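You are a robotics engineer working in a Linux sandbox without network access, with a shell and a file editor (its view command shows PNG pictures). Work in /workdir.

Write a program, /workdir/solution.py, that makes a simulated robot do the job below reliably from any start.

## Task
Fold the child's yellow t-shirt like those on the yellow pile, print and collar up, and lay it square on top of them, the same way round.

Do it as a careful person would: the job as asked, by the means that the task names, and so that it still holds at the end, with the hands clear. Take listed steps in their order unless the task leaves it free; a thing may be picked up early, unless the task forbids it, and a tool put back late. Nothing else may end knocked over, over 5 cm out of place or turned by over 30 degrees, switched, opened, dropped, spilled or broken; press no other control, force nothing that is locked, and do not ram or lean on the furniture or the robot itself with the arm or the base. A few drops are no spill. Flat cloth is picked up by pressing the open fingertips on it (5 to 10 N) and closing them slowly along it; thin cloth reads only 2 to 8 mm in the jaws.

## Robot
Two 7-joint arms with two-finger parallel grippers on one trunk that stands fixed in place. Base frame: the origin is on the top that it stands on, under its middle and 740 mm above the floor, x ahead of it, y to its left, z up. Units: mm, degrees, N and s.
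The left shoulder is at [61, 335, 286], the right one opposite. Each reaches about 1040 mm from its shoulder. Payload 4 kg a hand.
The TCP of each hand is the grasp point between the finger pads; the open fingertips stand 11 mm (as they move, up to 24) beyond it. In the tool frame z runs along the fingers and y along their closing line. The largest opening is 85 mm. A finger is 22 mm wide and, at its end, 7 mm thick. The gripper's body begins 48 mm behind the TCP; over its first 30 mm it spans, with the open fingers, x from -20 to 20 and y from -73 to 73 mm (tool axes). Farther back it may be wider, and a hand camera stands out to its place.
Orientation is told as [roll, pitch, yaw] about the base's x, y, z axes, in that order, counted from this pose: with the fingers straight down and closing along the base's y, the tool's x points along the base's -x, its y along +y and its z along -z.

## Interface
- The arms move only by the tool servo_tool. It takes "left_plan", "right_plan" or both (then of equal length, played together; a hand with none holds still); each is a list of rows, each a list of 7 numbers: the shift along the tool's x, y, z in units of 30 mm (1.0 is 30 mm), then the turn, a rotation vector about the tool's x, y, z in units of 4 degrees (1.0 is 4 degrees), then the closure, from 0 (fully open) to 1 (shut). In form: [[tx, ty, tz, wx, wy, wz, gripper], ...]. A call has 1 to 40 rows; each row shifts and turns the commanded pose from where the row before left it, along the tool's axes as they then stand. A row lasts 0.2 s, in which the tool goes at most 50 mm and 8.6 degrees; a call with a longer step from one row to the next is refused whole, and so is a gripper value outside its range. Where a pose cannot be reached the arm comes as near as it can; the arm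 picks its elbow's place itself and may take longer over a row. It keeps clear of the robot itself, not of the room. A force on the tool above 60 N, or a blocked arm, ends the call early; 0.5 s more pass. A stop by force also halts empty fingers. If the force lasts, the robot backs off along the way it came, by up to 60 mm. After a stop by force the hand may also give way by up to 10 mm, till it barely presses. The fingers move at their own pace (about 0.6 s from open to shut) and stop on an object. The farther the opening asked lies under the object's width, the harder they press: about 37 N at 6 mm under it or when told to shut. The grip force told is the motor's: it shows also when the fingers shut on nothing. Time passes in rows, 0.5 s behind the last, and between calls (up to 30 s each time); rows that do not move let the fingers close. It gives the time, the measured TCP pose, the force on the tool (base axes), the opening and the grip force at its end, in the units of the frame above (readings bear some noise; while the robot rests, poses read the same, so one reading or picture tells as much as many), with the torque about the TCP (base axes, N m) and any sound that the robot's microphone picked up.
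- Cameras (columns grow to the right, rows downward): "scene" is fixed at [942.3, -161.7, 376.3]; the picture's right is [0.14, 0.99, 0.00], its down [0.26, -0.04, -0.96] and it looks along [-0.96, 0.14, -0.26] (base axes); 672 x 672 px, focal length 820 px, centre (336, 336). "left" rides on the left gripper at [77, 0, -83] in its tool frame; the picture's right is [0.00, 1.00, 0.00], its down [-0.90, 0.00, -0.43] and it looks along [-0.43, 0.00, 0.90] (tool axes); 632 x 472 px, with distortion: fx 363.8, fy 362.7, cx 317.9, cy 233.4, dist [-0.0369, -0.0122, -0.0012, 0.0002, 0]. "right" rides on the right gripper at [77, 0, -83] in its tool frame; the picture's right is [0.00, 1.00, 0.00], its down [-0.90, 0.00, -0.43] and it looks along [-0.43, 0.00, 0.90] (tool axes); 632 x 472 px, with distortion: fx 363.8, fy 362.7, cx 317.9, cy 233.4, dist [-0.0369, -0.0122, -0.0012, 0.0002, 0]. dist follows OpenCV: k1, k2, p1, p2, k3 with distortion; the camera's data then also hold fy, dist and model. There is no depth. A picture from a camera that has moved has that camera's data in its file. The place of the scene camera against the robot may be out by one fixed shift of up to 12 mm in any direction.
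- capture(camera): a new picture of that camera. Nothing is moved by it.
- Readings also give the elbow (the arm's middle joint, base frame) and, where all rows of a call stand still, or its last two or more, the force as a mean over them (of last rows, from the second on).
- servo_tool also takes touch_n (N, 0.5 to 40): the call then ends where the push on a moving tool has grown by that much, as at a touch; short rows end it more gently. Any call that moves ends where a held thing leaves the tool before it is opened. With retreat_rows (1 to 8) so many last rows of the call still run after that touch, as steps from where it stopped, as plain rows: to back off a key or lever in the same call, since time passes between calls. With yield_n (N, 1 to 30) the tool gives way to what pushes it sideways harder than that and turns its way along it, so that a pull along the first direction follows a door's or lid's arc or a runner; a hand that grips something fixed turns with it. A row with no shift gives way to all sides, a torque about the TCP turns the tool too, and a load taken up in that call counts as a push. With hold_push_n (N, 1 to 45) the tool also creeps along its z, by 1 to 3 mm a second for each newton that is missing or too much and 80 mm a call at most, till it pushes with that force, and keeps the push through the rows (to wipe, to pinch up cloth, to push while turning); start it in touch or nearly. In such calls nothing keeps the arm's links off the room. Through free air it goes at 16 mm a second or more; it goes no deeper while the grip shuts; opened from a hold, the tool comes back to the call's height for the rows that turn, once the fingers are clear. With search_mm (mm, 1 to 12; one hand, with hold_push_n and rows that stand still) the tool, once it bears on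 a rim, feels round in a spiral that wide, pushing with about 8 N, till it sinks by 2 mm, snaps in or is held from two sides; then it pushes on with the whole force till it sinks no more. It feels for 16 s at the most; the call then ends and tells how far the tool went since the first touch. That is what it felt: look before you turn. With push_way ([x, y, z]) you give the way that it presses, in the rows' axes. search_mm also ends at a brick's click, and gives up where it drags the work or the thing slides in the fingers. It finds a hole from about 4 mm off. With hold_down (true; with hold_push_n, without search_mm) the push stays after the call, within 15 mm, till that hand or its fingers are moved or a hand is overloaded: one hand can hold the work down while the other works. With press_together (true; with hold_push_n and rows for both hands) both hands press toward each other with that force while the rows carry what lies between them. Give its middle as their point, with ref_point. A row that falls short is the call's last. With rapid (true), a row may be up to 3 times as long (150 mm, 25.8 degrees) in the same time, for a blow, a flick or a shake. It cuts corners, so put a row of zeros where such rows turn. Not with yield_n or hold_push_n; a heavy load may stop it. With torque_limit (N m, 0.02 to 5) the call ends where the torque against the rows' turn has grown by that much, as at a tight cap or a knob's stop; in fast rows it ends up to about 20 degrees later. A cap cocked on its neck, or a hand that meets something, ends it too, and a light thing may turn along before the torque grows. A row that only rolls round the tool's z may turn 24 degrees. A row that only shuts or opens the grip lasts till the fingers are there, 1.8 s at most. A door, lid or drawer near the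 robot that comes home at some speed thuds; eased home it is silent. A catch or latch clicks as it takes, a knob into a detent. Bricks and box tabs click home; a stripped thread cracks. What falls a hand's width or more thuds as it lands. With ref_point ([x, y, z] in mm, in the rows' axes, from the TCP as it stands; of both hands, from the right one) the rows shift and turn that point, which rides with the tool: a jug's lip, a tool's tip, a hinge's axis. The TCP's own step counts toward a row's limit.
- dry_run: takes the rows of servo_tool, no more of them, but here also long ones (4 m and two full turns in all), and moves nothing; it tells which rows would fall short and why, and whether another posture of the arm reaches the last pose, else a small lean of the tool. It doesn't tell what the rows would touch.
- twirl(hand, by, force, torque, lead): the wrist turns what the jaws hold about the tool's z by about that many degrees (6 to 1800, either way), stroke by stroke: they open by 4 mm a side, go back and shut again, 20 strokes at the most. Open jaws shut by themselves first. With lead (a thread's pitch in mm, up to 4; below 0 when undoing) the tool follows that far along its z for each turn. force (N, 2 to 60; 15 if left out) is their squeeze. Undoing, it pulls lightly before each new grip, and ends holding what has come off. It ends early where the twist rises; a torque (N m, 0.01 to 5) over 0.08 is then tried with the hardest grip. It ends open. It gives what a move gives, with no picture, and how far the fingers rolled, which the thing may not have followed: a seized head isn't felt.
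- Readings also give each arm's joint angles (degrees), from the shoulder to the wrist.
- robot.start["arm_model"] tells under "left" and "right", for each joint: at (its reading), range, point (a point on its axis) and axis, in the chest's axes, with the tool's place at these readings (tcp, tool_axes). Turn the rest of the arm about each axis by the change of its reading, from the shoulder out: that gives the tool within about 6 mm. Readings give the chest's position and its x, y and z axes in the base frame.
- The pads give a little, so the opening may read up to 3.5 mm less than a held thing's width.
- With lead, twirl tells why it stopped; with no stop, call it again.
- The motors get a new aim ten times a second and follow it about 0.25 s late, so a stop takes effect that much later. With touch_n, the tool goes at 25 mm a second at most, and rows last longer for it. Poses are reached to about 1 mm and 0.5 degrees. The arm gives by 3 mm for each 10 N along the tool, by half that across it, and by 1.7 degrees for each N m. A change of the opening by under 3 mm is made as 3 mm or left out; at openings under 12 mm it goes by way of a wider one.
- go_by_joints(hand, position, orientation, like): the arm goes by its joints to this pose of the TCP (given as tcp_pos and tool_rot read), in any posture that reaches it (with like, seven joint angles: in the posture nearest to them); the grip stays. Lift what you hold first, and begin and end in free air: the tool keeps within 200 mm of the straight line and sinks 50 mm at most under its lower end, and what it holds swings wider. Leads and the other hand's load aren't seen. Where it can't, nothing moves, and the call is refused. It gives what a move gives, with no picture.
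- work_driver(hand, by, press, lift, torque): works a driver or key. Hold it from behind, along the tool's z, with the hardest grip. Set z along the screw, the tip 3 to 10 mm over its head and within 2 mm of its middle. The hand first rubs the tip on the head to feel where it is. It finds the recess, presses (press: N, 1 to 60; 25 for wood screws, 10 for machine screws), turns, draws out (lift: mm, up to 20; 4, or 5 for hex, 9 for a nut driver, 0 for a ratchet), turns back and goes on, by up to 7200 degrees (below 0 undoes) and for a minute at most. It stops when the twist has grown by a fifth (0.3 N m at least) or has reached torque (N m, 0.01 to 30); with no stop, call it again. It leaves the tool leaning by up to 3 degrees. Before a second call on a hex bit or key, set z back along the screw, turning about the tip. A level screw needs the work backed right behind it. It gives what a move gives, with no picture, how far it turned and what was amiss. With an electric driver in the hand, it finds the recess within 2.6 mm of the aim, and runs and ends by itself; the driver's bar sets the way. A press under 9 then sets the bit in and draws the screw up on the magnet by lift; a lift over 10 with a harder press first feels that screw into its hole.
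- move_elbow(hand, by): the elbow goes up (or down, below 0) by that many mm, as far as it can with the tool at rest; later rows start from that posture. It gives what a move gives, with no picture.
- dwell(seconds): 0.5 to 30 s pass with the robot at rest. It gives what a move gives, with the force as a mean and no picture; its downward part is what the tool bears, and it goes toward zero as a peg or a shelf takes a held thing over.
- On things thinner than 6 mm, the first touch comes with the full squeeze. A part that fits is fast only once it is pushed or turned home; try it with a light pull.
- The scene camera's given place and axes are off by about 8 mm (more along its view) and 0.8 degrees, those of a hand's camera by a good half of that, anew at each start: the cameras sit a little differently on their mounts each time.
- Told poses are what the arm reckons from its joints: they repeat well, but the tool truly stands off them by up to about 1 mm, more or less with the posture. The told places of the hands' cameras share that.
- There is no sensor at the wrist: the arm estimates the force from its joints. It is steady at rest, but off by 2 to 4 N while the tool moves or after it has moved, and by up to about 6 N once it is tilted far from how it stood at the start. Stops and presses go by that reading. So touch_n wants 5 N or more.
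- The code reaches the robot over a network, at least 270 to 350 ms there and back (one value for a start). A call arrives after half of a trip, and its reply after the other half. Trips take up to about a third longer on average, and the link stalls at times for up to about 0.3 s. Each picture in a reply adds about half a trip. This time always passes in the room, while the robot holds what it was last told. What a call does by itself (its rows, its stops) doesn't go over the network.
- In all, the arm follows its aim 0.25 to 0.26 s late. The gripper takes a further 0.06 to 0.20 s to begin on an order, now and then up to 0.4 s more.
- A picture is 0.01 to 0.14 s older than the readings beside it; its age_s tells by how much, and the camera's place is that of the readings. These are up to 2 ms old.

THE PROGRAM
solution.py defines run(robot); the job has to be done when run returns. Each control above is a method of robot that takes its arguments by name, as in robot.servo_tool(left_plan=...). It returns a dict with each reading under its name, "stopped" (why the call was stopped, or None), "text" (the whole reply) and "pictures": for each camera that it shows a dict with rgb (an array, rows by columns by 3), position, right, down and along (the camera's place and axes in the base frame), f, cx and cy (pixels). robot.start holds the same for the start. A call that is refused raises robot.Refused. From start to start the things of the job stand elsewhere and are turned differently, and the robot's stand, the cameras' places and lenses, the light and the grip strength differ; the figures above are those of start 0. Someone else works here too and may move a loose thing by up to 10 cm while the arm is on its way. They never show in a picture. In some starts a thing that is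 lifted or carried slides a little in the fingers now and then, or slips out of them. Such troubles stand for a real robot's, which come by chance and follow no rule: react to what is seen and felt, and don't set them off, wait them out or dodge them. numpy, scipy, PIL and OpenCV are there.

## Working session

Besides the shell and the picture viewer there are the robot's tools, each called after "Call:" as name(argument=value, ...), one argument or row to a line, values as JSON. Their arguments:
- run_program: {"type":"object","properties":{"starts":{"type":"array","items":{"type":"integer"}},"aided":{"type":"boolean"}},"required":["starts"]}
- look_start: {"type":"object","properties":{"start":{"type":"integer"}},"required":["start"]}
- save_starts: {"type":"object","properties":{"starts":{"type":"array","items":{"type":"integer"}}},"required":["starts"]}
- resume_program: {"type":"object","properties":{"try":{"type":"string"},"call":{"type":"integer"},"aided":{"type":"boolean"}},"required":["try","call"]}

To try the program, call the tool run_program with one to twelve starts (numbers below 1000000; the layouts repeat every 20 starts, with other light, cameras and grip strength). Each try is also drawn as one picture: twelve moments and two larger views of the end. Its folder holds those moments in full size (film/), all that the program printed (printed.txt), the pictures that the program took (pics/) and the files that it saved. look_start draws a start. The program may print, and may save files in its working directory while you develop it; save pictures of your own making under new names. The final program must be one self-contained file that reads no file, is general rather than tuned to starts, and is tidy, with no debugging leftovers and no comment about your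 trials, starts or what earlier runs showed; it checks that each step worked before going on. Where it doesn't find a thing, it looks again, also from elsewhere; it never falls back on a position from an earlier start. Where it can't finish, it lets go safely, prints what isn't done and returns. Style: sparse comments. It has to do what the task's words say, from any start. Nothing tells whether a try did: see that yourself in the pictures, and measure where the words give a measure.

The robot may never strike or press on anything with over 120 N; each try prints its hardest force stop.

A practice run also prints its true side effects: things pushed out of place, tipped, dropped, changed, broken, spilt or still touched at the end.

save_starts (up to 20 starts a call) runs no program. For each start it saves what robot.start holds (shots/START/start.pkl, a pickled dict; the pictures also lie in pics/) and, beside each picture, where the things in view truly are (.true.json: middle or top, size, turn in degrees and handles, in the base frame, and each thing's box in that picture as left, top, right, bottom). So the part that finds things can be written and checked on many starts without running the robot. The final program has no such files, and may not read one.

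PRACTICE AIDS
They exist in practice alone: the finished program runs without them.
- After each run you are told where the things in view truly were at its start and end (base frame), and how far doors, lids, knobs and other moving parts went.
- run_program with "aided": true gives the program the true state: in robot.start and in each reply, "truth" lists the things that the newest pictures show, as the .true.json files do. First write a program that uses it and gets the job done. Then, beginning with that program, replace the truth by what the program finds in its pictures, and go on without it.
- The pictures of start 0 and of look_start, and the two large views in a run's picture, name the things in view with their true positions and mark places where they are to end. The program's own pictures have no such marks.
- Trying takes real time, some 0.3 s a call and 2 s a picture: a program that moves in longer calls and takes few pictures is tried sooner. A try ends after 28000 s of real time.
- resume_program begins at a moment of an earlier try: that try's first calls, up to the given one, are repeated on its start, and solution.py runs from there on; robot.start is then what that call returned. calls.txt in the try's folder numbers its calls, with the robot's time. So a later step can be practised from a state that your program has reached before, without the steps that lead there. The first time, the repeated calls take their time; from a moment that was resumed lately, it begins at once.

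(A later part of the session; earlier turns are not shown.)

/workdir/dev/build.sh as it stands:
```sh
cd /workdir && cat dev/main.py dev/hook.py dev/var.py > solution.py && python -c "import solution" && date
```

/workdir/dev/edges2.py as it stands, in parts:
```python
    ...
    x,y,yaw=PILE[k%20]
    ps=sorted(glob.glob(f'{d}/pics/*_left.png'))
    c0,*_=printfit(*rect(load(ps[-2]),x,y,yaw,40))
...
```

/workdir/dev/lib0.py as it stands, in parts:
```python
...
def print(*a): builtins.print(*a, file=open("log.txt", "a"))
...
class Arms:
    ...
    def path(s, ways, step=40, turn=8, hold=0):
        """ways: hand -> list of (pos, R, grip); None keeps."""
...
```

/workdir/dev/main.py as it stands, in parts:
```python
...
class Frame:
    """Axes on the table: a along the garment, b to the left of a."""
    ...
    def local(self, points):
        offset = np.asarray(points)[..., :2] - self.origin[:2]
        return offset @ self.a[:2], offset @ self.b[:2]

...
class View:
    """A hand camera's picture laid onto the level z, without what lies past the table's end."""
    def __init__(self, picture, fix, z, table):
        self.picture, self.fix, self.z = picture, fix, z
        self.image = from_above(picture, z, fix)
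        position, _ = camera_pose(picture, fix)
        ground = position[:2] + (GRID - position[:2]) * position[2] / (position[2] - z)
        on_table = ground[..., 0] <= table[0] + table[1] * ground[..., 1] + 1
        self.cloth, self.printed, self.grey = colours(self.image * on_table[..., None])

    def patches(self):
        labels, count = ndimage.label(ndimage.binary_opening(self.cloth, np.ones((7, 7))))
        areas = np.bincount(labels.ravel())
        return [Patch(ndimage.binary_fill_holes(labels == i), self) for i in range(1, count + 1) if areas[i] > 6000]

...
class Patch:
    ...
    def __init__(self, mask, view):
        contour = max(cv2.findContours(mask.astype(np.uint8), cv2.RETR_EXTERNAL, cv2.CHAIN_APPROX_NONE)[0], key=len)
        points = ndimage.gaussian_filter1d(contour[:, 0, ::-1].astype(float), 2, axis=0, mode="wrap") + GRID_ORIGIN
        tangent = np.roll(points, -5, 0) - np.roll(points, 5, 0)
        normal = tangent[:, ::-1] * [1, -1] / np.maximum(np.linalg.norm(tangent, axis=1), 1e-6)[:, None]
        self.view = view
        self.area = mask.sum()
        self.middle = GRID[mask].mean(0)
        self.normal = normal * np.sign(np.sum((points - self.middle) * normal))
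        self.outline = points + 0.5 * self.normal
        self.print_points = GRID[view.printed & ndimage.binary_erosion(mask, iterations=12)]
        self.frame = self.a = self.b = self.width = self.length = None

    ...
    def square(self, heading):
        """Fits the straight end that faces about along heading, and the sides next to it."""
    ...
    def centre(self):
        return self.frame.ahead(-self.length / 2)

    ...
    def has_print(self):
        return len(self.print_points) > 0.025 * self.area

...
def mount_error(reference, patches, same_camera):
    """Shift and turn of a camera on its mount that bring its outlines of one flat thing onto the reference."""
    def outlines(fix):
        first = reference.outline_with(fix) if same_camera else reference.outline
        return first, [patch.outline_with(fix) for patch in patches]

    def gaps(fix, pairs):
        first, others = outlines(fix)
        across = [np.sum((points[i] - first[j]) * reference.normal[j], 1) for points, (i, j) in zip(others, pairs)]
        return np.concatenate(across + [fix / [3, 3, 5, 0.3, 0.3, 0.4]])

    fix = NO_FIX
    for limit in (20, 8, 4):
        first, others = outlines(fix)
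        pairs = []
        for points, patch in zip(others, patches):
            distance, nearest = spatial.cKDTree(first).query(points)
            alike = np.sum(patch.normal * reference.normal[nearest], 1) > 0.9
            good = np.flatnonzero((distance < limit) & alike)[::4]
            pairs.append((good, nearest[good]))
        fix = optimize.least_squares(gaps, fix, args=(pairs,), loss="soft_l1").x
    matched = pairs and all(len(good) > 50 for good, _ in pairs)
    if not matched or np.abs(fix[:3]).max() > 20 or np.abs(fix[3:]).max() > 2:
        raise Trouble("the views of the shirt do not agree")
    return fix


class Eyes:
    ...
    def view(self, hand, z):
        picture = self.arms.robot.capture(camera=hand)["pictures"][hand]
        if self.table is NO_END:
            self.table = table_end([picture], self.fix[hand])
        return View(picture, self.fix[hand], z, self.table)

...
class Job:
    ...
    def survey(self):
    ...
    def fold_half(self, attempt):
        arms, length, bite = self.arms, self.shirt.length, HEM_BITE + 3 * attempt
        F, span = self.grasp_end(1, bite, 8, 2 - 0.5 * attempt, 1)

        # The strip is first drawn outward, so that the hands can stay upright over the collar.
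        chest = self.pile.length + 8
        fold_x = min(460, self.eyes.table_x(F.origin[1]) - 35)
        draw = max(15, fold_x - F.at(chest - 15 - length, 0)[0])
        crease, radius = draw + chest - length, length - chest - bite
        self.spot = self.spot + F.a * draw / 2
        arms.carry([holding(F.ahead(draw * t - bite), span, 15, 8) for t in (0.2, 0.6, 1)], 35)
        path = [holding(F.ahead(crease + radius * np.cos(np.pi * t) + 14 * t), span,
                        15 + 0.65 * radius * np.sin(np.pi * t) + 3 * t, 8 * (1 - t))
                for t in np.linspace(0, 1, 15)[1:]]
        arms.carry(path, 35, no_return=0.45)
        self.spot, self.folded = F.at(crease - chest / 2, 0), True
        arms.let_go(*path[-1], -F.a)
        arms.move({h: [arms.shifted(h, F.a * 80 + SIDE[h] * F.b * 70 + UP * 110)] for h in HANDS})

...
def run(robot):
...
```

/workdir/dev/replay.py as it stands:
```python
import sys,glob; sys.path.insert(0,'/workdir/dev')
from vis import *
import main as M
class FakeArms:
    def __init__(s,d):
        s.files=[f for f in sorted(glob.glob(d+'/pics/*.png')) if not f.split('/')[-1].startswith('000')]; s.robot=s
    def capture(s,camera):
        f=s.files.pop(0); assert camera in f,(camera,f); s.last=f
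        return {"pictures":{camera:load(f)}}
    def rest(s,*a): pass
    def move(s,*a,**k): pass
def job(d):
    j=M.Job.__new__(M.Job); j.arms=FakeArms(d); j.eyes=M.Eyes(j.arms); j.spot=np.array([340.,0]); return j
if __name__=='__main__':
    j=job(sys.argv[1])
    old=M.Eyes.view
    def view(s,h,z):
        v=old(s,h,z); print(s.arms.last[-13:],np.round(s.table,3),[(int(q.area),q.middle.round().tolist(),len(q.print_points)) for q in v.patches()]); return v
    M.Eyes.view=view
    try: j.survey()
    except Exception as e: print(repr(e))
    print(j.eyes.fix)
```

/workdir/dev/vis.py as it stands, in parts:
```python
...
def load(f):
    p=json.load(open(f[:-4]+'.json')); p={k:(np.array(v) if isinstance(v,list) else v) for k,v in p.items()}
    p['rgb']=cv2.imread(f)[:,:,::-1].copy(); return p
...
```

Call:
run_program(
  starts=[218018,320000,431002,542008,653009,764012,875016,986017,297019,308018,419007,520015],
  aided=false,
)

```text
start 218018: the program ran to its end; ended at 215 s after 85 calls; force stops 0; side effects: none; picture: runs/020_start218018/film.png
truly, at the start (base frame, mm): yellow t-shirt middle [305.0, -90.0, 2.0], its own corners (two of the hem, then the upper outer ends) [[510.0, 61.0, 2.0], [510.0, -241.0, 3.0], [204.0, -320.0, 3.0], [204.0, 140.0, 3.0]], the middle of its top edge [125.0, -90.0, 2.0], 100% lying open; indigo packet middle [315.0, -610.0, 11.0], turned 98.0 degrees; folded yellow t-shirt middle [417.0, 229.0, 30.0], turned 97.0 degrees; folded yellow t-shirt middle [423.0, 225.0, 10.0], turned 94.0 degrees; brown mailer right inner wall middle [388.0, -723.0, 2.0], turned to 0.0 degrees (shut 90.0, open 0.0)
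truly, at the end (base frame, mm): yellow t-shirt middle [428.0, 237.0, 52.0], its own corners (two of the hem, then the upper outer ends) [[345.0, 190.0, 48.0], [350.0, 253.0, 50.0], [393.0, 205.0, 56.0], [387.0, 282.0, 56.0]], the middle of its top edge [323.0, 243.0, 42.0], 29% lying open; folded yellow t-shirt middle [417.0, 229.0, 30.0], turned 97.0 degrees; folded yellow t-shirt middle [423.0, 225.0, 10.0], turned 94.0 degrees; indigo packet middle [315.0, -610.0, 11.0], turned 98.0 degrees; brown mailer right inner wall middle [388.0, -723.0, 2.0], turned to 0.0 degrees (shut 90.0, open 0.0)
truly, parts that move: brown mailer right inner wall turns from 90 (shut) to 0 (open) degrees: 0 at the start, 0 to 0 on the way, 0 at the end
The shirt lies folded on the pile.

start 320000: the program ran to its end; ended at 207 s after 85 calls; force stops 0; side effects: none; picture: runs/020_start320000/film.png
truly, at the start (base frame, mm): yellow t-shirt middle [255.0, -40.0, 2.0], its own corners (two of the hem, then the upper outer ends) [[460.0, 111.0, 2.0], [460.0, -191.0, 3.0], [154.0, -270.0, 3.0], [154.0, 190.0, 3.0]], the middle of its top edge [75.0, -40.0, 2.0], 100% lying open; folded yellow t-shirt middle [367.0, 256.0, 30.0], turned 89.0 degrees; folded yellow t-shirt middle [372.0, 250.0, 10.0], turned 86.0 degrees
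truly, at the end (base frame, mm): yellow t-shirt middle [374.0, 259.0, 52.0], its own corners (two of the hem, then the upper outer ends) [[290.0, 233.0, 47.0], [299.0, 297.0, 47.0], [332.0, 216.0, 55.0], [335.0, 302.0, 52.0]], the middle of its top edge [268.0, 267.0, 42.0], 29% lying open; folded yellow t-shirt middle [367.0, 256.0, 30.0], turned 89.0 degrees; folded yellow t-shirt middle [372.0, 250.0, 10.0], turned 86.0 degrees; indigo packet middle [265.0, -560.0, 11.0], turned 98.0 degrees; brown mailer right inner wall middle [338.0, -673.0, 2.0], turned to 0.0 degrees (shut 90.0, open 0.0); brown mailer right wall top middle [338.0, -708.0, 2.0], turned to 0.0 degrees (shut 90.0, open 0.0)
truly, parts that move: brown mailer right inner wall turns from 90 (shut) to 0 (open) degrees: 0 at the start, 0 to 0 on the way, 0 at the end; brown mailer right wall top turns from 90 (shut) to 0 (open) degrees: 0 at the start, 0 to 0 on the way, 0 at the end
The shirt lies folded on the pile.

start 431002: the program ran to its end; ended at 203 s after 83 calls; force stops 0; side effects: none; picture: runs/020_start431002/film.png
truly, at the start (base frame, mm): yellow t-shirt middle [255.0, 10.0, 2.0], its own corners (two of the hem, then the upper outer ends) [[460.0, 161.0, 2.0], [460.0, -141.0, 3.0], [154.0, -220.0, 3.0], [154.0, 240.0, 3.0]], the middle of its top edge [75.0, 10.0, 2.0], 100% lying open; folded yellow t-shirt middle [357.0, 339.0, 30.0], turned 88.0 degrees; folded yellow t-shirt middle [363.0, 333.0, 10.0], turned 85.0 degrees
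truly, at the end (base frame, mm): yellow t-shirt middle [365.0, 336.0, 51.0], its own corners (two of the hem, then the upper outer ends) [[279.0, 303.0, 49.0], [286.0, 374.0, 50.0], [327.0, 301.0, 55.0], [322.0, 370.0, 50.0]], the middle of its top edge [262.0, 333.0, 43.0], 30% lying open; folded yellow t-shirt middle [357.0, 339.0, 30.0], turned 88.0 degrees; folded yellow t-shirt middle [363.0, 333.0, 10.0], turned 85.0 degrees; indigo packet middle [265.0, -510.0, 11.0], turned 98.0 degrees; brown mailer right inner wall middle [338.0, -623.0, 2.0], turned to 0.0 degrees (shut 90.0, open 0.0); brown mailer right wall top middle [338.0, -658.0, 2.0], turned to 0.0 degrees (shut 90.0, open 0.0); brown mailer right front ear middle [426.0, -705.0, 2.0], turned to -0.0 degrees (shut 90.0, open 0.0); brown mailer right outer wall middle [338.0, -694.0, 2.0], turned to -0.0 degrees (shut 90.0, open 0.0)
truly, parts that move: brown mailer right inner wall turns from 90 (shut) to 0 (open) degrees: 0 at the start, 0 to 0 on the way, 0 at the end; brown mailer right wall top turns from 90 (shut) to 0 (open) degrees: 0 at the start, 0 to 0 on the way, 0 at the end; brown mailer right front ear turns from 90 (shut) to 0 (open) degrees: -0 at the start, -0 to -0 on the way, -0 at the end; brown mailer right outer wall turns from 90 (shut) to 0 (open) degrees: -0 at the start, -0 to -0 on the way, -0 at the end
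The shirt lies folded on the pile.

start 542008: the program ran to its end; ended at 204 s after 85 calls; force stops 0; side effects: none; picture: runs/020_start542008/film.png
truly, at the start (base frame, mm): yellow t-shirt middle [305.0, 10.0, 2.0], its own corners (two of the hem, then the upper outer ends) [[510.0, 161.0, 2.0], [510.0, -141.0, 3.0], [204.0, -220.0, 3.0], [204.0, 240.0, 3.0]], the middle of its top edge [125.0, 10.0, 2.0], 100% lying open; folded yellow t-shirt middle [419.0, 268.0, 30.0], turned 90.0 degrees; folded yellow t-shirt middle [425.0, 262.0, 10.0], turned 87.0 degrees
truly, at the end (base frame, mm): yellow t-shirt middle [426.0, 274.0, 51.0], its own corners (two of the hem, then the upper outer ends) [[345.0, 248.0, 48.0], [351.0, 318.0, 49.0], [384.0, 240.0, 56.0], [381.0, 312.0, 50.0]], the middle of its top edge [320.0, 286.0, 42.0], 30% lying open; folded yellow t-shirt middle [419.0, 268.0, 30.0], turned 90.0 degrees; folded yellow t-shirt middle [425.0, 262.0, 10.0], turned 87.0 degrees; indigo packet middle [315.0, -510.0, 11.0], turned 98.0 degrees; brown mailer right inner wall middle [388.0, -623.0, 2.0], turned to 0.0 degrees (shut 90.0, open 0.0); brown mailer right wall top middle [388.0, -658.0, 2.0], turned to 0.0 degrees (shut 90.0, open 0.0); brown mailer right outer wall middle [388.0, -694.0, 2.0], turned to -0.0 degrees (shut 90.0, open 0.0); brown mailer right front ear middle [476.0, -705.0, 2.0], turned to -0.0 degrees (shut 90.0, open 0.0); brown mailer right back ear middle [300.0, -705.0, 2.0], turned to 0.0 degrees (shut 90.0, open 0.0)
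truly, parts that move: brown mailer right inner wall turns from 90 (shut) to 0 (open) degrees: 0 at the start, 0 to 0 on the way, 0 at the end; brown mailer right wall top turns from 90 (shut) to 0 (open) degrees: 0 at the start, 0 to 0 on the way, 0 at the end; brown mailer right outer wall turns from 90 (shut) to 0 (open) degrees: -0 at the start, -0 to -0 on the way, -0 at the end; brown mailer right front ear turns from 90 (shut) to 0 (open) degrees: -0 at the start, -0 to -0 on the way, -0 at the end; brown mailer right back ear turns from 90 (shut) to 0 (open) degrees: 0 at the start, 0 to 0 on the way, 0 at the end
The shirt lies folded on the pile.

start 653009: the program ran to its end; ended at 200 s after 83 calls; force stops 0; side effects: none; picture: runs/020_start653009/film.png
truly, at the start (base frame, mm): yellow t-shirt middle [255.0, 10.0, 2.0], its own corners (two of the hem, then the upper outer ends) [[460.0, 161.0, 2.0], [460.0, -141.0, 3.0], [154.0, -220.0, 3.0], [154.0, 240.0, 3.0]], the middle of its top edge [75.0, 10.0, 2.0], 100% lying open; folded yellow t-shirt middle [359.0, 349.0, 30.0], turned 102.0 degrees; folded yellow t-shirt middle [367.0, 344.0, 10.0], turned 99.0 degrees
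truly, at the end (base frame, mm): yellow t-shirt middle [362.0, 350.0, 52.0], its own corners (two of the hem, then the upper outer ends) [[288.0, 289.0, 50.0], [269.0, 380.0, 49.0], [321.0, 313.0, 55.0], [320.0, 385.0, 50.0]], the middle of its top edge [264.0, 326.0, 41.0], 30% lying open; indigo packet middle [265.0, -510.0, 11.0], turned 98.0 degrees; brown mailer right inner wall middle [338.0, -623.0, 2.0], turned to 0.0 degrees (shut 90.0, open 0.0); brown mailer right wall top middle [338.0, -658.0, 2.0], turned to 0.0 degrees (shut 90.0, open 0.0); brown mailer right front ear middle [426.0, -705.0, 2.0], turned to -0.0 degrees (shut 90.0, open 0.0); brown mailer right outer wall middle [338.0, -694.0, 2.0], turned to -0.0 degrees (shut 90.0, open 0.0)
truly, parts that move: brown mailer right inner wall turns from 90 (shut) to 0 (open) degrees: 0 at the start, 0 to 0 on the way, 0 at the end; brown mailer right wall top turns from 90 (shut) to 0 (open) degrees: 0 at the start, 0 to 0 on the way, 0 at the end; brown mailer right outer wall turns from 90 (shut) to 0 (open) degrees: -0 at the start, -0 to -0 on the way, -0 at the end; brown mailer right front ear turns from 90 (shut) to 0 (open) degrees: -0 at the start, -0 to -0 on the way, -0 at the end
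The shirt lies folded on the pile.

start 764012: the program ran to its end; ended at 213 s after 88 calls; force stops 0; side effects: none; picture: runs/020_start764012/film.png
truly, at the start (base frame, mm): yellow t-shirt middle [269.0, -92.0, 2.0], its own corners (two of the hem, then the upper outer ends) [[479.0, 52.0, 2.0], [469.0, -249.0, 3.0], [160.0, -318.0, 3.0], [176.0, 142.0, 3.0]], the middle of its top edge [89.0, -86.0, 2.0], 100% lying open; folded yellow t-shirt middle [358.0, 305.0, 30.0], turned 85.0 degrees; folded yellow t-shirt middle [364.0, 299.0, 10.0], turned 83.0 degrees; indigo packet middle [315.0, -560.0, 11.0], turned 98.0 degrees
truly, at the end (base frame, mm): yellow t-shirt middle [369.0, 305.0, 52.0], its own corners (two of the hem, then the upper outer ends) [[280.0, 275.0, 47.0], [295.0, 347.0, 49.0], [329.0, 261.0, 55.0], [330.0, 352.0, 50.0]], the middle of its top edge [264.0, 318.0, 42.0], 29% lying open; folded yellow t-shirt middle [358.0, 305.0, 30.0], turned 85.0 degrees; folded yellow t-shirt middle [364.0, 299.0, 10.0], turned 83.0 degrees; indigo packet middle [315.0, -560.0, 11.0], turned 98.0 degrees; brown mailer right inner wall middle [388.0, -673.0, 2.0], turned to 0.0 degrees (shut 90.0, open 0.0); brown mailer right wall top middle [388.0, -708.0, 2.0], turned to 0.0 degrees (shut 90.0, open 0.0)
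truly, parts that move: brown mailer right inner wall turns from 90 (shut) to 0 (open) degrees: 0 at the start, 0 to 0 on the way, 0 at the end; brown mailer right wall top turns from 90 (shut) to 0 (open) degrees: 0 at the start, 0 to 0 on the way, 0 at the end
The shirt lies folded on the pile.

start 875016: the program ran to its end; ended at 213 s after 83 calls; force stops 0; side effects: none; picture: runs/020_start875016/film.png
truly, at the start (base frame, mm): yellow t-shirt middle [305.0, 60.0, 2.0], its own corners (two of the hem, then the upper outer ends) [[510.0, 211.0, 2.0], [510.0, -91.0, 3.0], [204.0, -170.0, 3.0], [204.0, 290.0, 3.0]], the middle of its top edge [125.0, 60.0, 2.0], 100% lying open; folded yellow t-shirt middle [379.0, 393.0, 30.0], turned 86.0 degrees; folded yellow t-shirt middle [385.0, 387.0, 10.0], turned 84.0 degrees
truly, at the end (base frame, mm): yellow t-shirt middle [395.0, 395.0, 52.0], its own corners (two of the hem, then the upper outer ends) [[307.0, 375.0, 50.0], [317.0, 429.0, 52.0], [354.0, 357.0, 55.0], [369.0, 438.0, 58.0]], the middle of its top edge [293.0, 413.0, 42.0], 29% lying open; folded yellow t-shirt middle [380.0, 393.0, 30.0], turned 86.0 degrees; folded yellow t-shirt middle [385.0, 387.0, 10.0], turned 84.0 degrees; indigo packet middle [315.0, -460.0, 11.0], turned 98.0 degrees; brown mailer right inner wall middle [388.0, -573.0, 2.0], turned to 0.0 degrees (shut 90.0, open 0.0); brown mailer right wall top middle [388.0, -608.0, 2.0], turned to 0.0 degrees (shut 90.0, open 0.0); brown mailer right outer wall middle [388.0, -644.0, 2.0], turned to -0.0 degrees (shut 90.0, open 0.0); brown mailer right front ear middle [476.0, -655.0, 2.0], turned to -0.0 degrees (shut 90.0, open 0.0); brown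 mailer right back ear middle [300.0, -655.0, 2.0], turned to 0.0 degrees (shut 90.0, open 0.0)
truly, parts that move: brown mailer right inner wall turns from 90 (shut) to 0 (open) degrees: 0 at the start, 0 to 0 on the way, 0 at the end; brown mailer right wall top turns from 90 (shut) to 0 (open) degrees: 0 at the start, 0 to 0 on the way, 0 at the end; brown mailer right outer wall turns from 90 (shut) to 0 (open) degrees: -0 at the start, -0 to -0 on the way, -0 at the end; brown mailer right front ear turns from 90 (shut) to 0 (open) degrees: -0 at the start, -0 to -0 on the way, -0 at the end; brown mailer right back ear turns from 90 (shut) to 0 (open) degrees: 0 at the start, 0 to 0 on the way, 0 at the end
The shirt lies folded on the pile.

start 986017: the program ran to its end; ended at 208 s after 83 calls; force stops 0; side effects: none; picture: runs/020_start986017/film.png
truly, at the start (base frame, mm): yellow t-shirt middle [255.0, 10.0, 2.0], its own corners (two of the hem, then the upper outer ends) [[460.0, 161.0, 2.0], [460.0, -141.0, 3.0], [154.0, -220.0, 3.0], [154.0, 240.0, 3.0]], the middle of its top edge [75.0, 10.0, 2.0], 100% lying open; folded yellow t-shirt middle [364.0, 332.0, 30.0], turned 86.0 degrees; folded yellow t-shirt middle [369.0, 326.0, 10.0], turned 83.0 degrees
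truly, at the end (base frame, mm): yellow t-shirt middle [366.0, 334.0, 51.0], its own corners (two of the hem, then the upper outer ends) [[279.0, 300.0, 47.0], [289.0, 375.0, 50.0], [309.0, 305.0, 57.0], [333.0, 376.0, 51.0]], the middle of its top edge [269.0, 344.0, 34.0], 29% lying open; folded yellow t-shirt middle [380.0, 330.0, 30.0], turned 86.0 degrees; folded yellow t-shirt middle [369.0, 326.0, 10.0], turned 83.0 degrees; indigo packet middle [265.0, -510.0, 11.0], turned 98.0 degrees; brown mailer right inner wall middle [338.0, -623.0, 2.0], turned to 0.0 degrees (shut 90.0, open 0.0); brown mailer right wall top middle [338.0, -658.0, 2.0], turned to 0.0 degrees (shut 90.0, open 0.0); brown mailer right front ear middle [426.0, -705.0, 2.0], turned to -0.0 degrees (shut 90.0, open 0.0); brown mailer right outer wall middle [338.0, -694.0, 2.0], turned to -0.0 degrees (shut 90.0, open 0.0)
truly, parts that move: brown mailer right inner wall turns from 90 (shut) to 0 (open) degrees: 0 at the start, 0 to 0 on the way, 0 at the end; brown mailer right wall top turns from 90 (shut) to 0 (open) degrees: 0 at the start, 0 to 0 on the way, 0 at the end; brown mailer right front ear turns from 90 (shut) to 0 (open) degrees: -0 at the start, -0 to -0 on the way, -0 at the end; brown mailer right outer wall turns from 90 (shut) to 0 (open) degrees: -0 at the start, -0 to -0 on the way, -0 at the end
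The shirt lies folded on the pile.

start 297019: the program ran to its end; ended at 204 s after 83 calls; force stops 0; side effects: none; picture: runs/020_start297019/film.png
truly, at the start (base frame, mm): yellow t-shirt middle [255.0, -40.0, 2.0], its own corners (two of the hem, then the upper outer ends) [[460.0, 111.0, 2.0], [460.0, -191.0, 3.0], [154.0, -270.0, 3.0], [154.0, 190.0, 3.0]], the middle of its top edge [75.0, -40.0, 2.0], 100% lying open; folded yellow t-shirt middle [342.0, 262.0, 30.0], turned 99.0 degrees; folded yellow t-shirt middle [349.0, 257.0, 10.0], turned 97.0 degrees; indigo packet middle [265.0, -560.0, 11.0], turned 98.0 degrees
truly, at the end (base frame, mm): yellow t-shirt middle [353.0, 267.0, 51.0], its own corners (two of the hem, then the upper outer ends) [[270.0, 226.0, 50.0], [267.0, 288.0, 50.0], [330.0, 213.0, 54.0], [308.0, 311.0, 50.0]], the middle of its top edge [250.0, 254.0, 43.0], 28% lying open; folded yellow t-shirt middle [342.0, 262.0, 30.0], turned 99.0 degrees; folded yellow t-shirt middle [349.0, 257.0, 10.0], turned 97.0 degrees; indigo packet middle [265.0, -560.0, 11.0], turned 98.0 degrees; brown mailer right inner wall middle [338.0, -673.0, 2.0], turned to 0.0 degrees (shut 90.0, open 0.0); brown mailer right wall top middle [338.0, -708.0, 2.0], turned to 0.0 degrees (shut 90.0, open 0.0)
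truly, parts that move: brown mailer right inner wall turns from 90 (shut) to 0 (open) degrees: 0 at the start, 0 to 0 on the way, 0 at the end; brown mailer right wall top turns from 90 (shut) to 0 (open) degrees: 0 at the start, 0 to 0 on the way, 0 at the end
The shirt lies folded on the pile.

start 308018: the program ran to its end; ended at 214 s after 85 calls; force stops 0; side effects: none; picture: runs/020_start308018/film.png
truly, at the start (base frame, mm): yellow t-shirt middle [305.0, -90.0, 2.0], its own corners (two of the hem, then the upper outer ends) [[510.0, 61.0, 2.0], [510.0, -241.0, 3.0], [204.0, -320.0, 3.0], [204.0, 140.0, 3.0]], the middle of its top edge [125.0, -90.0, 2.0], 100% lying open; folded yellow t-shirt middle [417.0, 229.0, 30.0], turned 97.0 degrees; folded yellow t-shirt middle [423.0, 225.0, 10.0], turned 94.0 degrees; indigo packet middle [315.0, -610.0, 11.0], turned 98.0 degrees; brown mailer right inner wall middle [388.0, -723.0, 2.0], turned to 0.0 degrees (shut 90.0, open 0.0)
truly, at the end (base frame, mm): yellow t-shirt middle [421.0, 235.0, 53.0], its own corners (two of the hem, then the upper outer ends) [[338.0, 207.0, 50.0], [342.0, 267.0, 48.0], [388.0, 195.0, 54.0], [375.0, 271.0, 58.0]], the middle of its top edge [319.0, 224.0, 41.0], 29% lying open; folded yellow t-shirt middle [417.0, 230.0, 30.0], turned 97.0 degrees; folded yellow t-shirt middle [423.0, 225.0, 10.0], turned 94.0 degrees; indigo packet middle [315.0, -610.0, 11.0], turned 98.0 degrees; brown mailer right inner wall middle [388.0, -723.0, 2.0], turned to 0.0 degrees (shut 90.0, open 0.0)
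truly, parts that move: brown mailer right inner wall turns from 90 (shut) to 0 (open) degrees: 0 at the start, 0 to 0 on the way, 0 at the end
The shirt lies folded on the pile.

start 419007: the program ran to its end; ended at 239 s after 94 calls; force stops 0; side effects: none; picture: runs/020_start419007/film.png
truly, at the start (base frame, mm): yellow t-shirt middle [340.0, 2.0, 2.0], its own corners (two of the hem, then the upper outer ends) [[546.0, 151.0, 2.0], [544.0, -150.0, 3.0], [237.0, -227.0, 3.0], [241.0, 233.0, 3.0]], the middle of its top edge [160.0, 4.0, 2.0], 100% lying open; folded yellow t-shirt middle [416.0, 368.0, 30.0], turned 99.0 degrees; folded yellow t-shirt middle [423.0, 364.0, 10.0], turned 97.0 degrees
truly, at the end (base frame, mm): yellow t-shirt middle [436.0, 370.0, 53.0], its own corners (two of the hem, then the upper outer ends) [[365.0, 323.0, 46.0], [367.0, 387.0, 48.0], [406.0, 322.0, 58.0], [372.0, 398.0, 54.0]], the middle of its top edge [327.0, 363.0, 42.0], 30% lying open; folded yellow t-shirt middle [417.0, 368.0, 30.0], turned 99.0 degrees; folded yellow t-shirt middle [423.0, 364.0, 10.0], turned 97.0 degrees; indigo packet middle [315.0, -460.0, 11.0], turned 98.0 degrees; brown mailer right inner wall middle [388.0, -573.0, 2.0], turned to 0.0 degrees (shut 90.0, open 0.0); brown mailer right wall top middle [388.0, -608.0, 2.0], turned to 0.0 degrees (shut 90.0, open 0.0); brown mailer right outer wall middle [388.0, -644.0, 2.0], turned to -0.0 degrees (shut 90.0, open 0.0); brown mailer right front ear middle [476.0, -655.0, 2.0], turned to -0.0 degrees (shut 90.0, open 0.0); brown mailer right back ear middle [300.0, -655.0, 2.0], turned to 0.0 degrees (shut 90.0, open 0.0)
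truly, parts that move: brown mailer right inner wall turns from 90 (shut) to 0 (open) degrees: 0 at the start, 0 to 0 on the way, 0 at the end; brown mailer right wall top turns from 90 (shut) to 0 (open) degrees: 0 at the start, 0 to 0 on the way, 0 at the end; brown mailer right outer wall turns from 90 (shut) to 0 (open) degrees: -0 at the start, -0 to -0 on the way, -0 at the end; brown mailer right front ear turns from 90 (shut) to 0 (open) degrees: -0 at the start, -0 to -0 on the way, -0 at the end; brown mailer right back ear turns from 90 (shut) to 0 (open) degrees: 0 at the start, 0 to 0 on the way, 0 at the end
The shirt lies folded on the pile.

start 520015: the program ran to its end; ended at 214 s after 83 calls; force stops 0; side effects: none; picture: runs/020_start520015/film.png
truly, at the start (base frame, mm): yellow t-shirt middle [255.0, 10.0, 2.0], its own corners (two of the hem, then the upper outer ends) [[460.0, 161.0, 2.0], [460.0, -141.0, 3.0], [154.0, -220.0, 3.0], [154.0, 240.0, 3.0]], the middle of its top edge [75.0, 10.0, 2.0], 100% lying open; folded yellow t-shirt middle [363.0, 282.0, 30.0], turned 100.0 degrees; folded yellow t-shirt middle [370.0, 277.0, 10.0], turned 98.0 degrees
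truly, at the end (base frame, mm): yellow t-shirt middle [378.0, 284.0, 53.0], its own corners (two of the hem, then the upper outer ends) [[301.0, 246.0, 51.0], [288.0, 302.0, 53.0], [353.0, 242.0, 57.0], [333.0, 317.0, 53.0]], the middle of its top edge [278.0, 262.0, 42.0], 28% lying open; folded yellow t-shirt middle [363.0, 282.0, 30.0], turned 100.0 degrees; folded yellow t-shirt middle [370.0, 277.0, 10.0], turned 98.0 degrees; indigo packet middle [265.0, -510.0, 11.0], turned 98.0 degrees; brown mailer right inner wall middle [338.0, -623.0, 2.0], turned to 0.0 degrees (shut 90.0, open 0.0); brown mailer right wall top middle [338.0, -658.0, 2.0], turned to 0.0 degrees (shut 90.0, open 0.0); brown mailer right front ear middle [426.0, -705.0, 2.0], turned to -0.0 degrees (shut 90.0, open 0.0); brown mailer right outer wall middle [338.0, -694.0, 2.0], turned to -0.0 degrees (shut 90.0, open 0.0)
truly, parts that move: brown mailer right inner wall turns from 90 (shut) to 0 (open) degrees: 0 at the start, 0 to 0 on the way, 0 at the end; brown mailer right wall top turns from 90 (shut) to 0 (open) degrees: 0 at the start, 0 to 0 on the way, 0 at the end; brown mailer right front ear turns from 90 (shut) to 0 (open) degrees: -0 at the start, -0 to -0 on the way, -0 at the end; brown mailer right outer wall turns from 90 (shut) to 0 (open) degrees: -0 at the start, -0 to -0 on the way, -0 at the end
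The shirt lies folded on the pile.
```

```bash
cd /workdir; python dev/edges2.py runs/020_*; python dev/ends.py v/a.jpg 4 1.3 runs/020_*
```

```text
218018  collar   5.8 fold   4.2 left   9.6 right  -8.6 | length +10.0 width  +1.0 | out of own side:  6.0  3.0
297019  collar   2.3 fold   4.7 left   2.5 right  -7.5 | length  +7.0 width  -5.0 | out of own side:  6.0  3.0
308018  collar   5.7 fold   1.3 left  10.0 right  -6.0 | length  +7.0 width  +4.0 | out of own side:  9.0  2.0
320000  collar   7.4 fold   3.6 left   5.6 right  -5.6 | length +11.0 width  +0.0 | out of own side:  6.0  2.0
419007  collar   7.3 fold  13.2 left   5.3 right   2.7 | length +20.5 width  +8.0 | out of own side:  5.0  3.0
431002  collar   5.1 fold   1.9 left  -0.6 right   9.6 | length  +7.0 width  +9.0 | out of own side:  3.0  7.0
520015  collar  -6.1 fold   4.1 left  -8.1 right  -2.9 | length  -2.0 width -11.0 | out of own side:  1.0  3.0
542008  collar  12.7 fold   4.3 left  15.6 right  -2.6 | length +17.0 width +13.0 | out of own side:  9.0  3.0
653009  collar   9.4 fold  -2.4 left   4.6 right   0.4 | length  +7.0 width  +5.0 | out of own side:  5.0  4.0
764012  collar   7.8 fold   5.2 left   1.9 right  -3.9 | length +13.0 width  -2.0 | out of own side:  5.0  3.0
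875016  collar  -1.6 fold   5.6 left   5.5 right  -7.5 | length  +4.0 width  -2.0 | out of own side:  6.0  4.0
986017  collar   2.9 fold   6.1 left   8.6 right  -2.6 | length  +9.0 width  +6.0 | out of own side:  6.0  3.0
mean [ 4.9  4.3  5.  -2.9  9.2  2.2  5.6  3.3]
min  [ -6.1  -2.4  -8.1  -8.6  -2.  -11.    1.    2. ]
max  [12.7 13.2 15.6  9.6 20.5 13.   9.   7. ]
```

View /workdir/v/a.jpg

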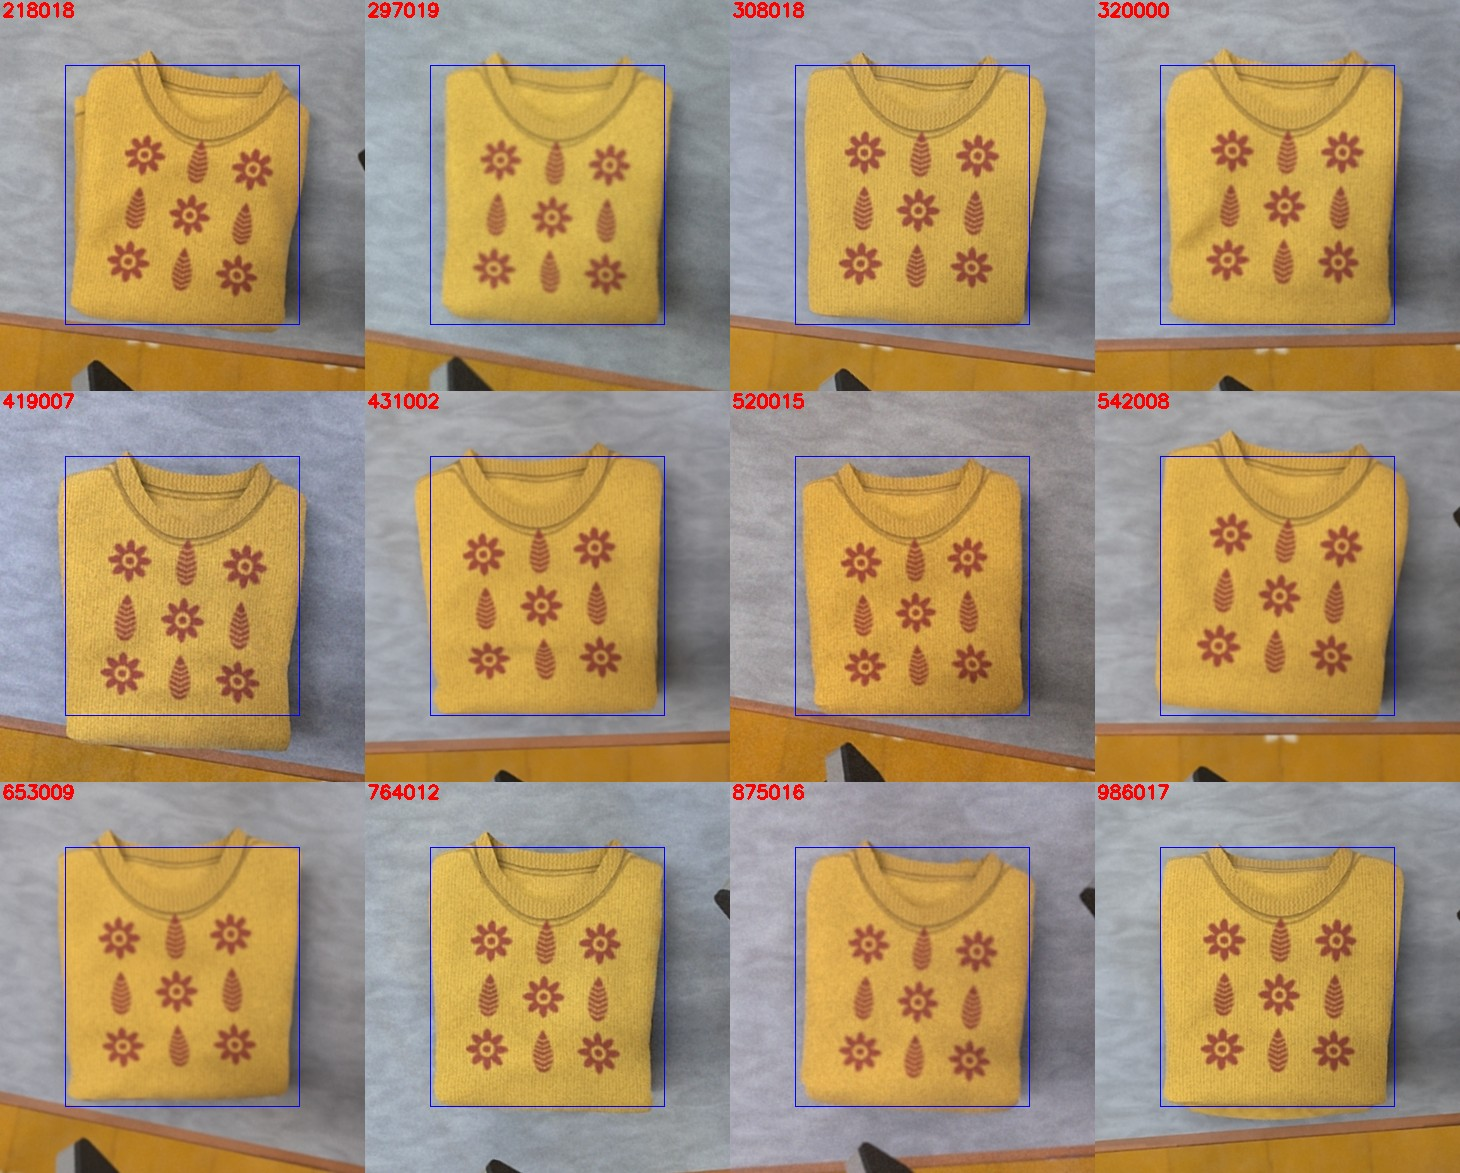

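```bash
cd /workdir && cat > /tmp/t4.py <<'EOF'
import sys,glob; sys.path.insert(0,'/workdir/dev')
dirs=sys.argv[1:]; sys.argv=sys.argv[:1]
import replay, numpy as np, main as M, cv2
from vis import load
rows=[]
for d in dirs:
    j=replay.job(d); j.survey(); print(d,'pile',round(j.pile.length),round(j.pile.width),'full',round(j.full_length),'table',j.eyes.table)
    ims=[]
    calls=open(d+'/calls.txt').read()
    for f in j.arms.files:
        p=load(f)
        if 'right' not in f or p['along'][2]>-0.99 or p['position'][2]<280: continue
        z=3 if p['position'][2]>400 else 13
        v=M.View(p,j.eyes.fix['right'],z,j.eyes.table)
        q=max([q for q in v.patches() if not q.has_print()],key=lambda q:q.area).square(0)
        print('  ',f[-13:],z,q.frame.origin.round(),round(q.frame.yaw,1),round(q.length),round(q.width))
        ims.append(v.image[40:620,520-190:520+190])
    rows.append(np.hstack(ims[-4:]))
cv2.imwrite('v/b.jpg',cv2.resize(np.vstack(rows),None,fx=.8,fy=.8,interpolation=cv2.INTER_AREA)[:,:,::-1])
EOF
python /tmp/t4.py runs/020_start419007 runs/019_start74007
```

```text
runs/020_start419007 pile 197 174 full 395 table (np.int64(544), np.float64(0.005000000000000143))
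   023_right.png 3 [544.  -0.   0.] -0.5 394 299
   039_right.png 3 [544.  34.   0.] -0.4 393 229
   055_right.png 3 [544.  -1.   0.] -0.7 390 161
   067_right.png 3 [513.  -5.   0.] -1.7 394 162
   084_right.png 13 [471.  -6.   0.] -2.9 203 167
   096_right.png 13 [537.  -0.   0.] 0.2 195 170Traceback (most recent call last):
  File "/tmp/t4.py", line 15, in <module>
    q=max([q for q in v.patches() if not q.has_print()],key=lambda q:q.area).square(0)
      ~~~^^^^^^^^^^^^^^^^^^^^^^^^^^^^^^^^^^^^^^^^^^^^^^^^^^^^^^^^^^^^^^^^^^^
ValueError: max() iterable argument is empty
```

View /workdir/v/b.jpg

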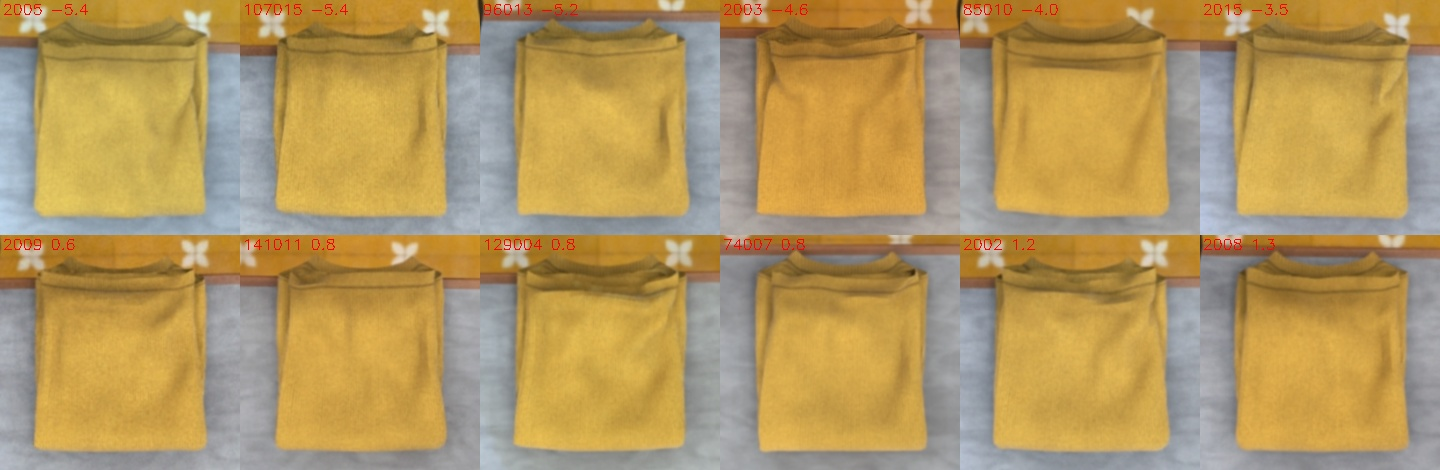

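```bash
cd /workdir && cat > /tmp/t5.py <<'EOF'
import sys,glob,subprocess,pickle; sys.path.insert(0,'/workdir/dev')
import replay, numpy as np, main as M
from vis import load
from multiprocessing import Pool
def one(d):
    j=replay.job(d); j.survey()
    ps=sorted(glob.glob(d+'/pics/*_left.png'))
    if int(ps[-2].split('/')[-1][:3])<40: return None
    pv=M.View(load(ps[-2]),j.eyes.fix['left'],30,j.eyes.table)
    p2=[q for q in pv.patches() if q.has_print() and q.area>15000][0].square(0)
    L=[]
    for f in j.arms.files:
        p=load(f)
        if 'right' in f and p['along'][2]<-0.99 and 300<p['position'][2]<400 and p['position'][1]<60:
            v=M.View(p,j.eyes.fix['right'],13,j.eyes.table)
            L.append(min([q for q in v.patches() if q.area>15000 and not q.has_print()],key=lambda q:abs(q.middle[1]+20)).square(0).length)
    return int(d.split('start')[-1]),j.pile.length,p2.length,j.pile.width,p2.width,L[0]
if __name__=='__main__':
    ds=[d for d in sorted(glob.glob('runs/0*')) if int(d[5:8]) in (16,17,19,20)]
    with Pool(2) as P: R=[r for r in P.map(one,ds) if r]
    txt=subprocess.run(['python','dev/edges2.py']+[d for d in ds if '118018' not in d],capture_output=True,text=True).stdout
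    E={int(l.split()[0]):float(l.split()[11]) for l in txt.splitlines() if 'collar' in l}
    A=np.array([r[1:]+(E[r[0]],) for r in R]); np.set_printoptions(suppress=True,precision=2)
    print('len1 len2 wid1 wid2 packet final'); print(A.mean(0)); print(A.std(0)); print(A.min(0)); print(A.max(0)); print(np.corrcoef(A.T)[[4,5]])
    print(np.polyfit(A[:,0],A[:,4],1),np.polyfit(A[:,4],A[:,5],1))
EOF
python /tmp/t5.py 2>&1 | tail -12
```

```text
len1 len2 wid1 wid2 packet final
[190.83 190.29 170.39 169.99 195.     8.44]
[2.06 1.24 1.56 1.   8.37 5.17]
[186.51 185.16 166.06 165.9  164.19  -2.  ]
[196.86 195.63 174.37 174.15 204.89  20.5 ]
[[0.33 0.16 0.31 0.26 1.   0.24]
 [0.64 0.44 0.55 0.33 0.24 1.  ]]
[  1.34 -60.62] [  0.15 -20.76]
```

```bash
cd /workdir && cat > /tmp/t6.py <<'EOF'
import sys,glob; sys.path.insert(0,'/workdir/dev'); sys.argv=sys.argv[:1]
import replay, numpy as np, main as M, measure
from vis import load
from multiprocessing import Pool
def one(d):
    j=replay.job(d); j.survey(); k=int(d.split('start')[-1]); x,y,yaw=measure.PILE[k%20]
    L=[]
    for f in j.arms.files:
        p=load(f)
        if 'right' in f and p['along'][2]<-0.99 and p['position'][2]>400 and abs(p['right'][1])>0.99: L.append(p)
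    q=max(M.View(L[-1],j.eyes.fix['right'],3,j.eyes.table).patches(),key=lambda q:q.area).square(0)
    return [k%20,q.length,j.pile.length,*M.Frame([x,y],yaw).local(j.pile.centre().origin),*j.eyes.fix['left'][:3],k]
if __name__=='__main__':
    ds=[d for d in sorted(glob.glob('runs/0*')) if int(d[5:8]) in (16,17,19,20) and '118018' not in d]
    with Pool(2) as P: A=np.array(P.map(one,ds))
    np.set_printoptions(suppress=True,precision=1,linewidth=150)
    print('layout strip pile a b fixL'); print(np.median(A,0)[1:-1]); print(A.std(0)[1:-1]); print(np.sort(A[:,1]).round()); print(A[(A[:,0]==7)|(A[:,2]>193.5)])
EOF
python /tmp/t6.py 2>&1 | tail -14
```

```text
layout strip pile a b fixL
[396.2 190.3   1.5   1.   -0.9   1.7  -0.8]
[0.9 2.1 1.6 1.1 4.  3.5 5.6]
[394. 394. 394. 395. 395. 395. 395. 395. 396. 396. 396. 396. 396. 396. 396. 396. 396. 396. 396. 396. 396. 396. 396. 396. 396. 396. 396. 396. 396.
 397. 397. 397. 397. 397. 397. 397. 397. 397. 397. 397. 397. 397. 397. 397. 398. 398. 398.]
[[     7.     395.1    186.5      1.5      2.1      5.       9.3      0.7   2007. ]
 [    10.     396.2    193.9      3.6      0.4     -4.2     -0.1     -8.    2010. ]
 [    10.     396.4    194.2      3.9      0.6     -4.7      4.2      4.2   3010. ]
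 [     5.     396.7    193.7      1.4     -0.6     -0.2      1.7     -4.   63005. ]
 [     7.     396.9    192.7      3.9      1.      -5.8     -6.3     -8.8  74007. ]
 [     7.     393.9    196.9      7.3     -1.6    -13.9     -7.8      2.3 419007. ]]
```

```bash
cd /workdir && python - <<'EOF'
s=open('dev/main.py').read()
def rep(a,b):
    global s
    assert s.count(a)==1,a
    s=s.replace(a,b)
rep("        self.picture, self.fix, self.z = picture, fix, z\n","        self.picture, self.fix, self.z, self.table = picture, fix, z, table\n")
rep("        self.outline = points + 0.5 * self.normal\n","        self.outline = points + 0.5 * self.normal\n        self.uncut = points[:, 0] < view.table[0] + view.table[1] * points[:, 1] - 6\n")
rep("            good = np.flatnonzero((distance < limit) & alike)[::4]\n","            good = np.flatnonzero((distance < limit) & alike & patch.uncut & reference.uncut[nearest])[::4]\n")
rep("        chest = self.pile.length + 8\n","        chest = self.full_length / 2 - 2\n")
open('dev/main.py','w').write(s)
EOF
cat > /tmp/t7.py <<'EOF'
import sys,glob; sys.path.insert(0,'/workdir/dev'); sys.argv=sys.argv[:1]
import replay, numpy as np, main, main_v5, measure
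from multiprocessing import Pool
def one(d):
    k=int(d.split('start')[-1].split('_')[0]); x,y,yaw=measure.PILE[k%20]; out=[k]
    for M in (main_v5,main):
        replay.M=M; j=replay.job(d)
        try: j.survey()
        except Exception as e: return [k,repr(e)[:50]]
        out+=[j.pile.length,j.pile.width,*M.Frame([x,y],yaw).local(j.pile.centre().origin),j.full_length]
    return out
if __name__=='__main__':
    ds=[d for d in sorted(glob.glob('runs/0*')) if int(d[5:8]) in (11,12,13,14,15,16,17,19,20) and int(d.split('start')[-1].split('_')[0])%20 in (1,6,7)]
    with Pool(2) as P: R=P.map(one,ds)
    np.set_printoptions(suppress=True,precision=1,linewidth=150)
    print([r for r in R if len(r)==2]); A=np.array([r for r in R if len(r)>2]); A=A[np.argsort(A[:,0]%20,kind='stable')]
    print(A[np.abs(A[:,1:6]-A[:,6:]).max(1)>0.3])
EOF
python /tmp/t7.py 2>&1 | tail -30
```

```text
[[1, "IndexError('pop from empty list')"]]
[[  1007.     188.5    168.       0.6      3.     395.6    192.4    171.       2.6      1.4    395.3]
 [    27.     188.1    167.8      0.6      1.3    394.5    191.2    170.3      1.7      1.1    395.1]
 [    27.     188.8    167.6      1.2      0.4    393.9    191.7    170.8      1.9      0.8    394.4]
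 [     7.     190.     169.2      0.3      1.6    395.5    191.4    169.8      2.6      0.2    394.8]
 [  2007.     186.5    166.1      1.5      2.1    395.1    191.6    171.       3.2      2.5    396.1]
 [ 74007.     192.7    171.3      3.9      1.     394.8    191.2    170.7      3.1      1.4    394.8]
 [419007.     196.9    174.4      7.3     -1.6    394.7    190.7    169.4      2.2      1.4    395.2]]
```

```bash
cd /workdir && cp dev/main.py solution.py && cp dev/main.py dev/main_v6.py && python -c "import solution" && awk 'length>120' solution.py | wc -l
```

```text
0
```

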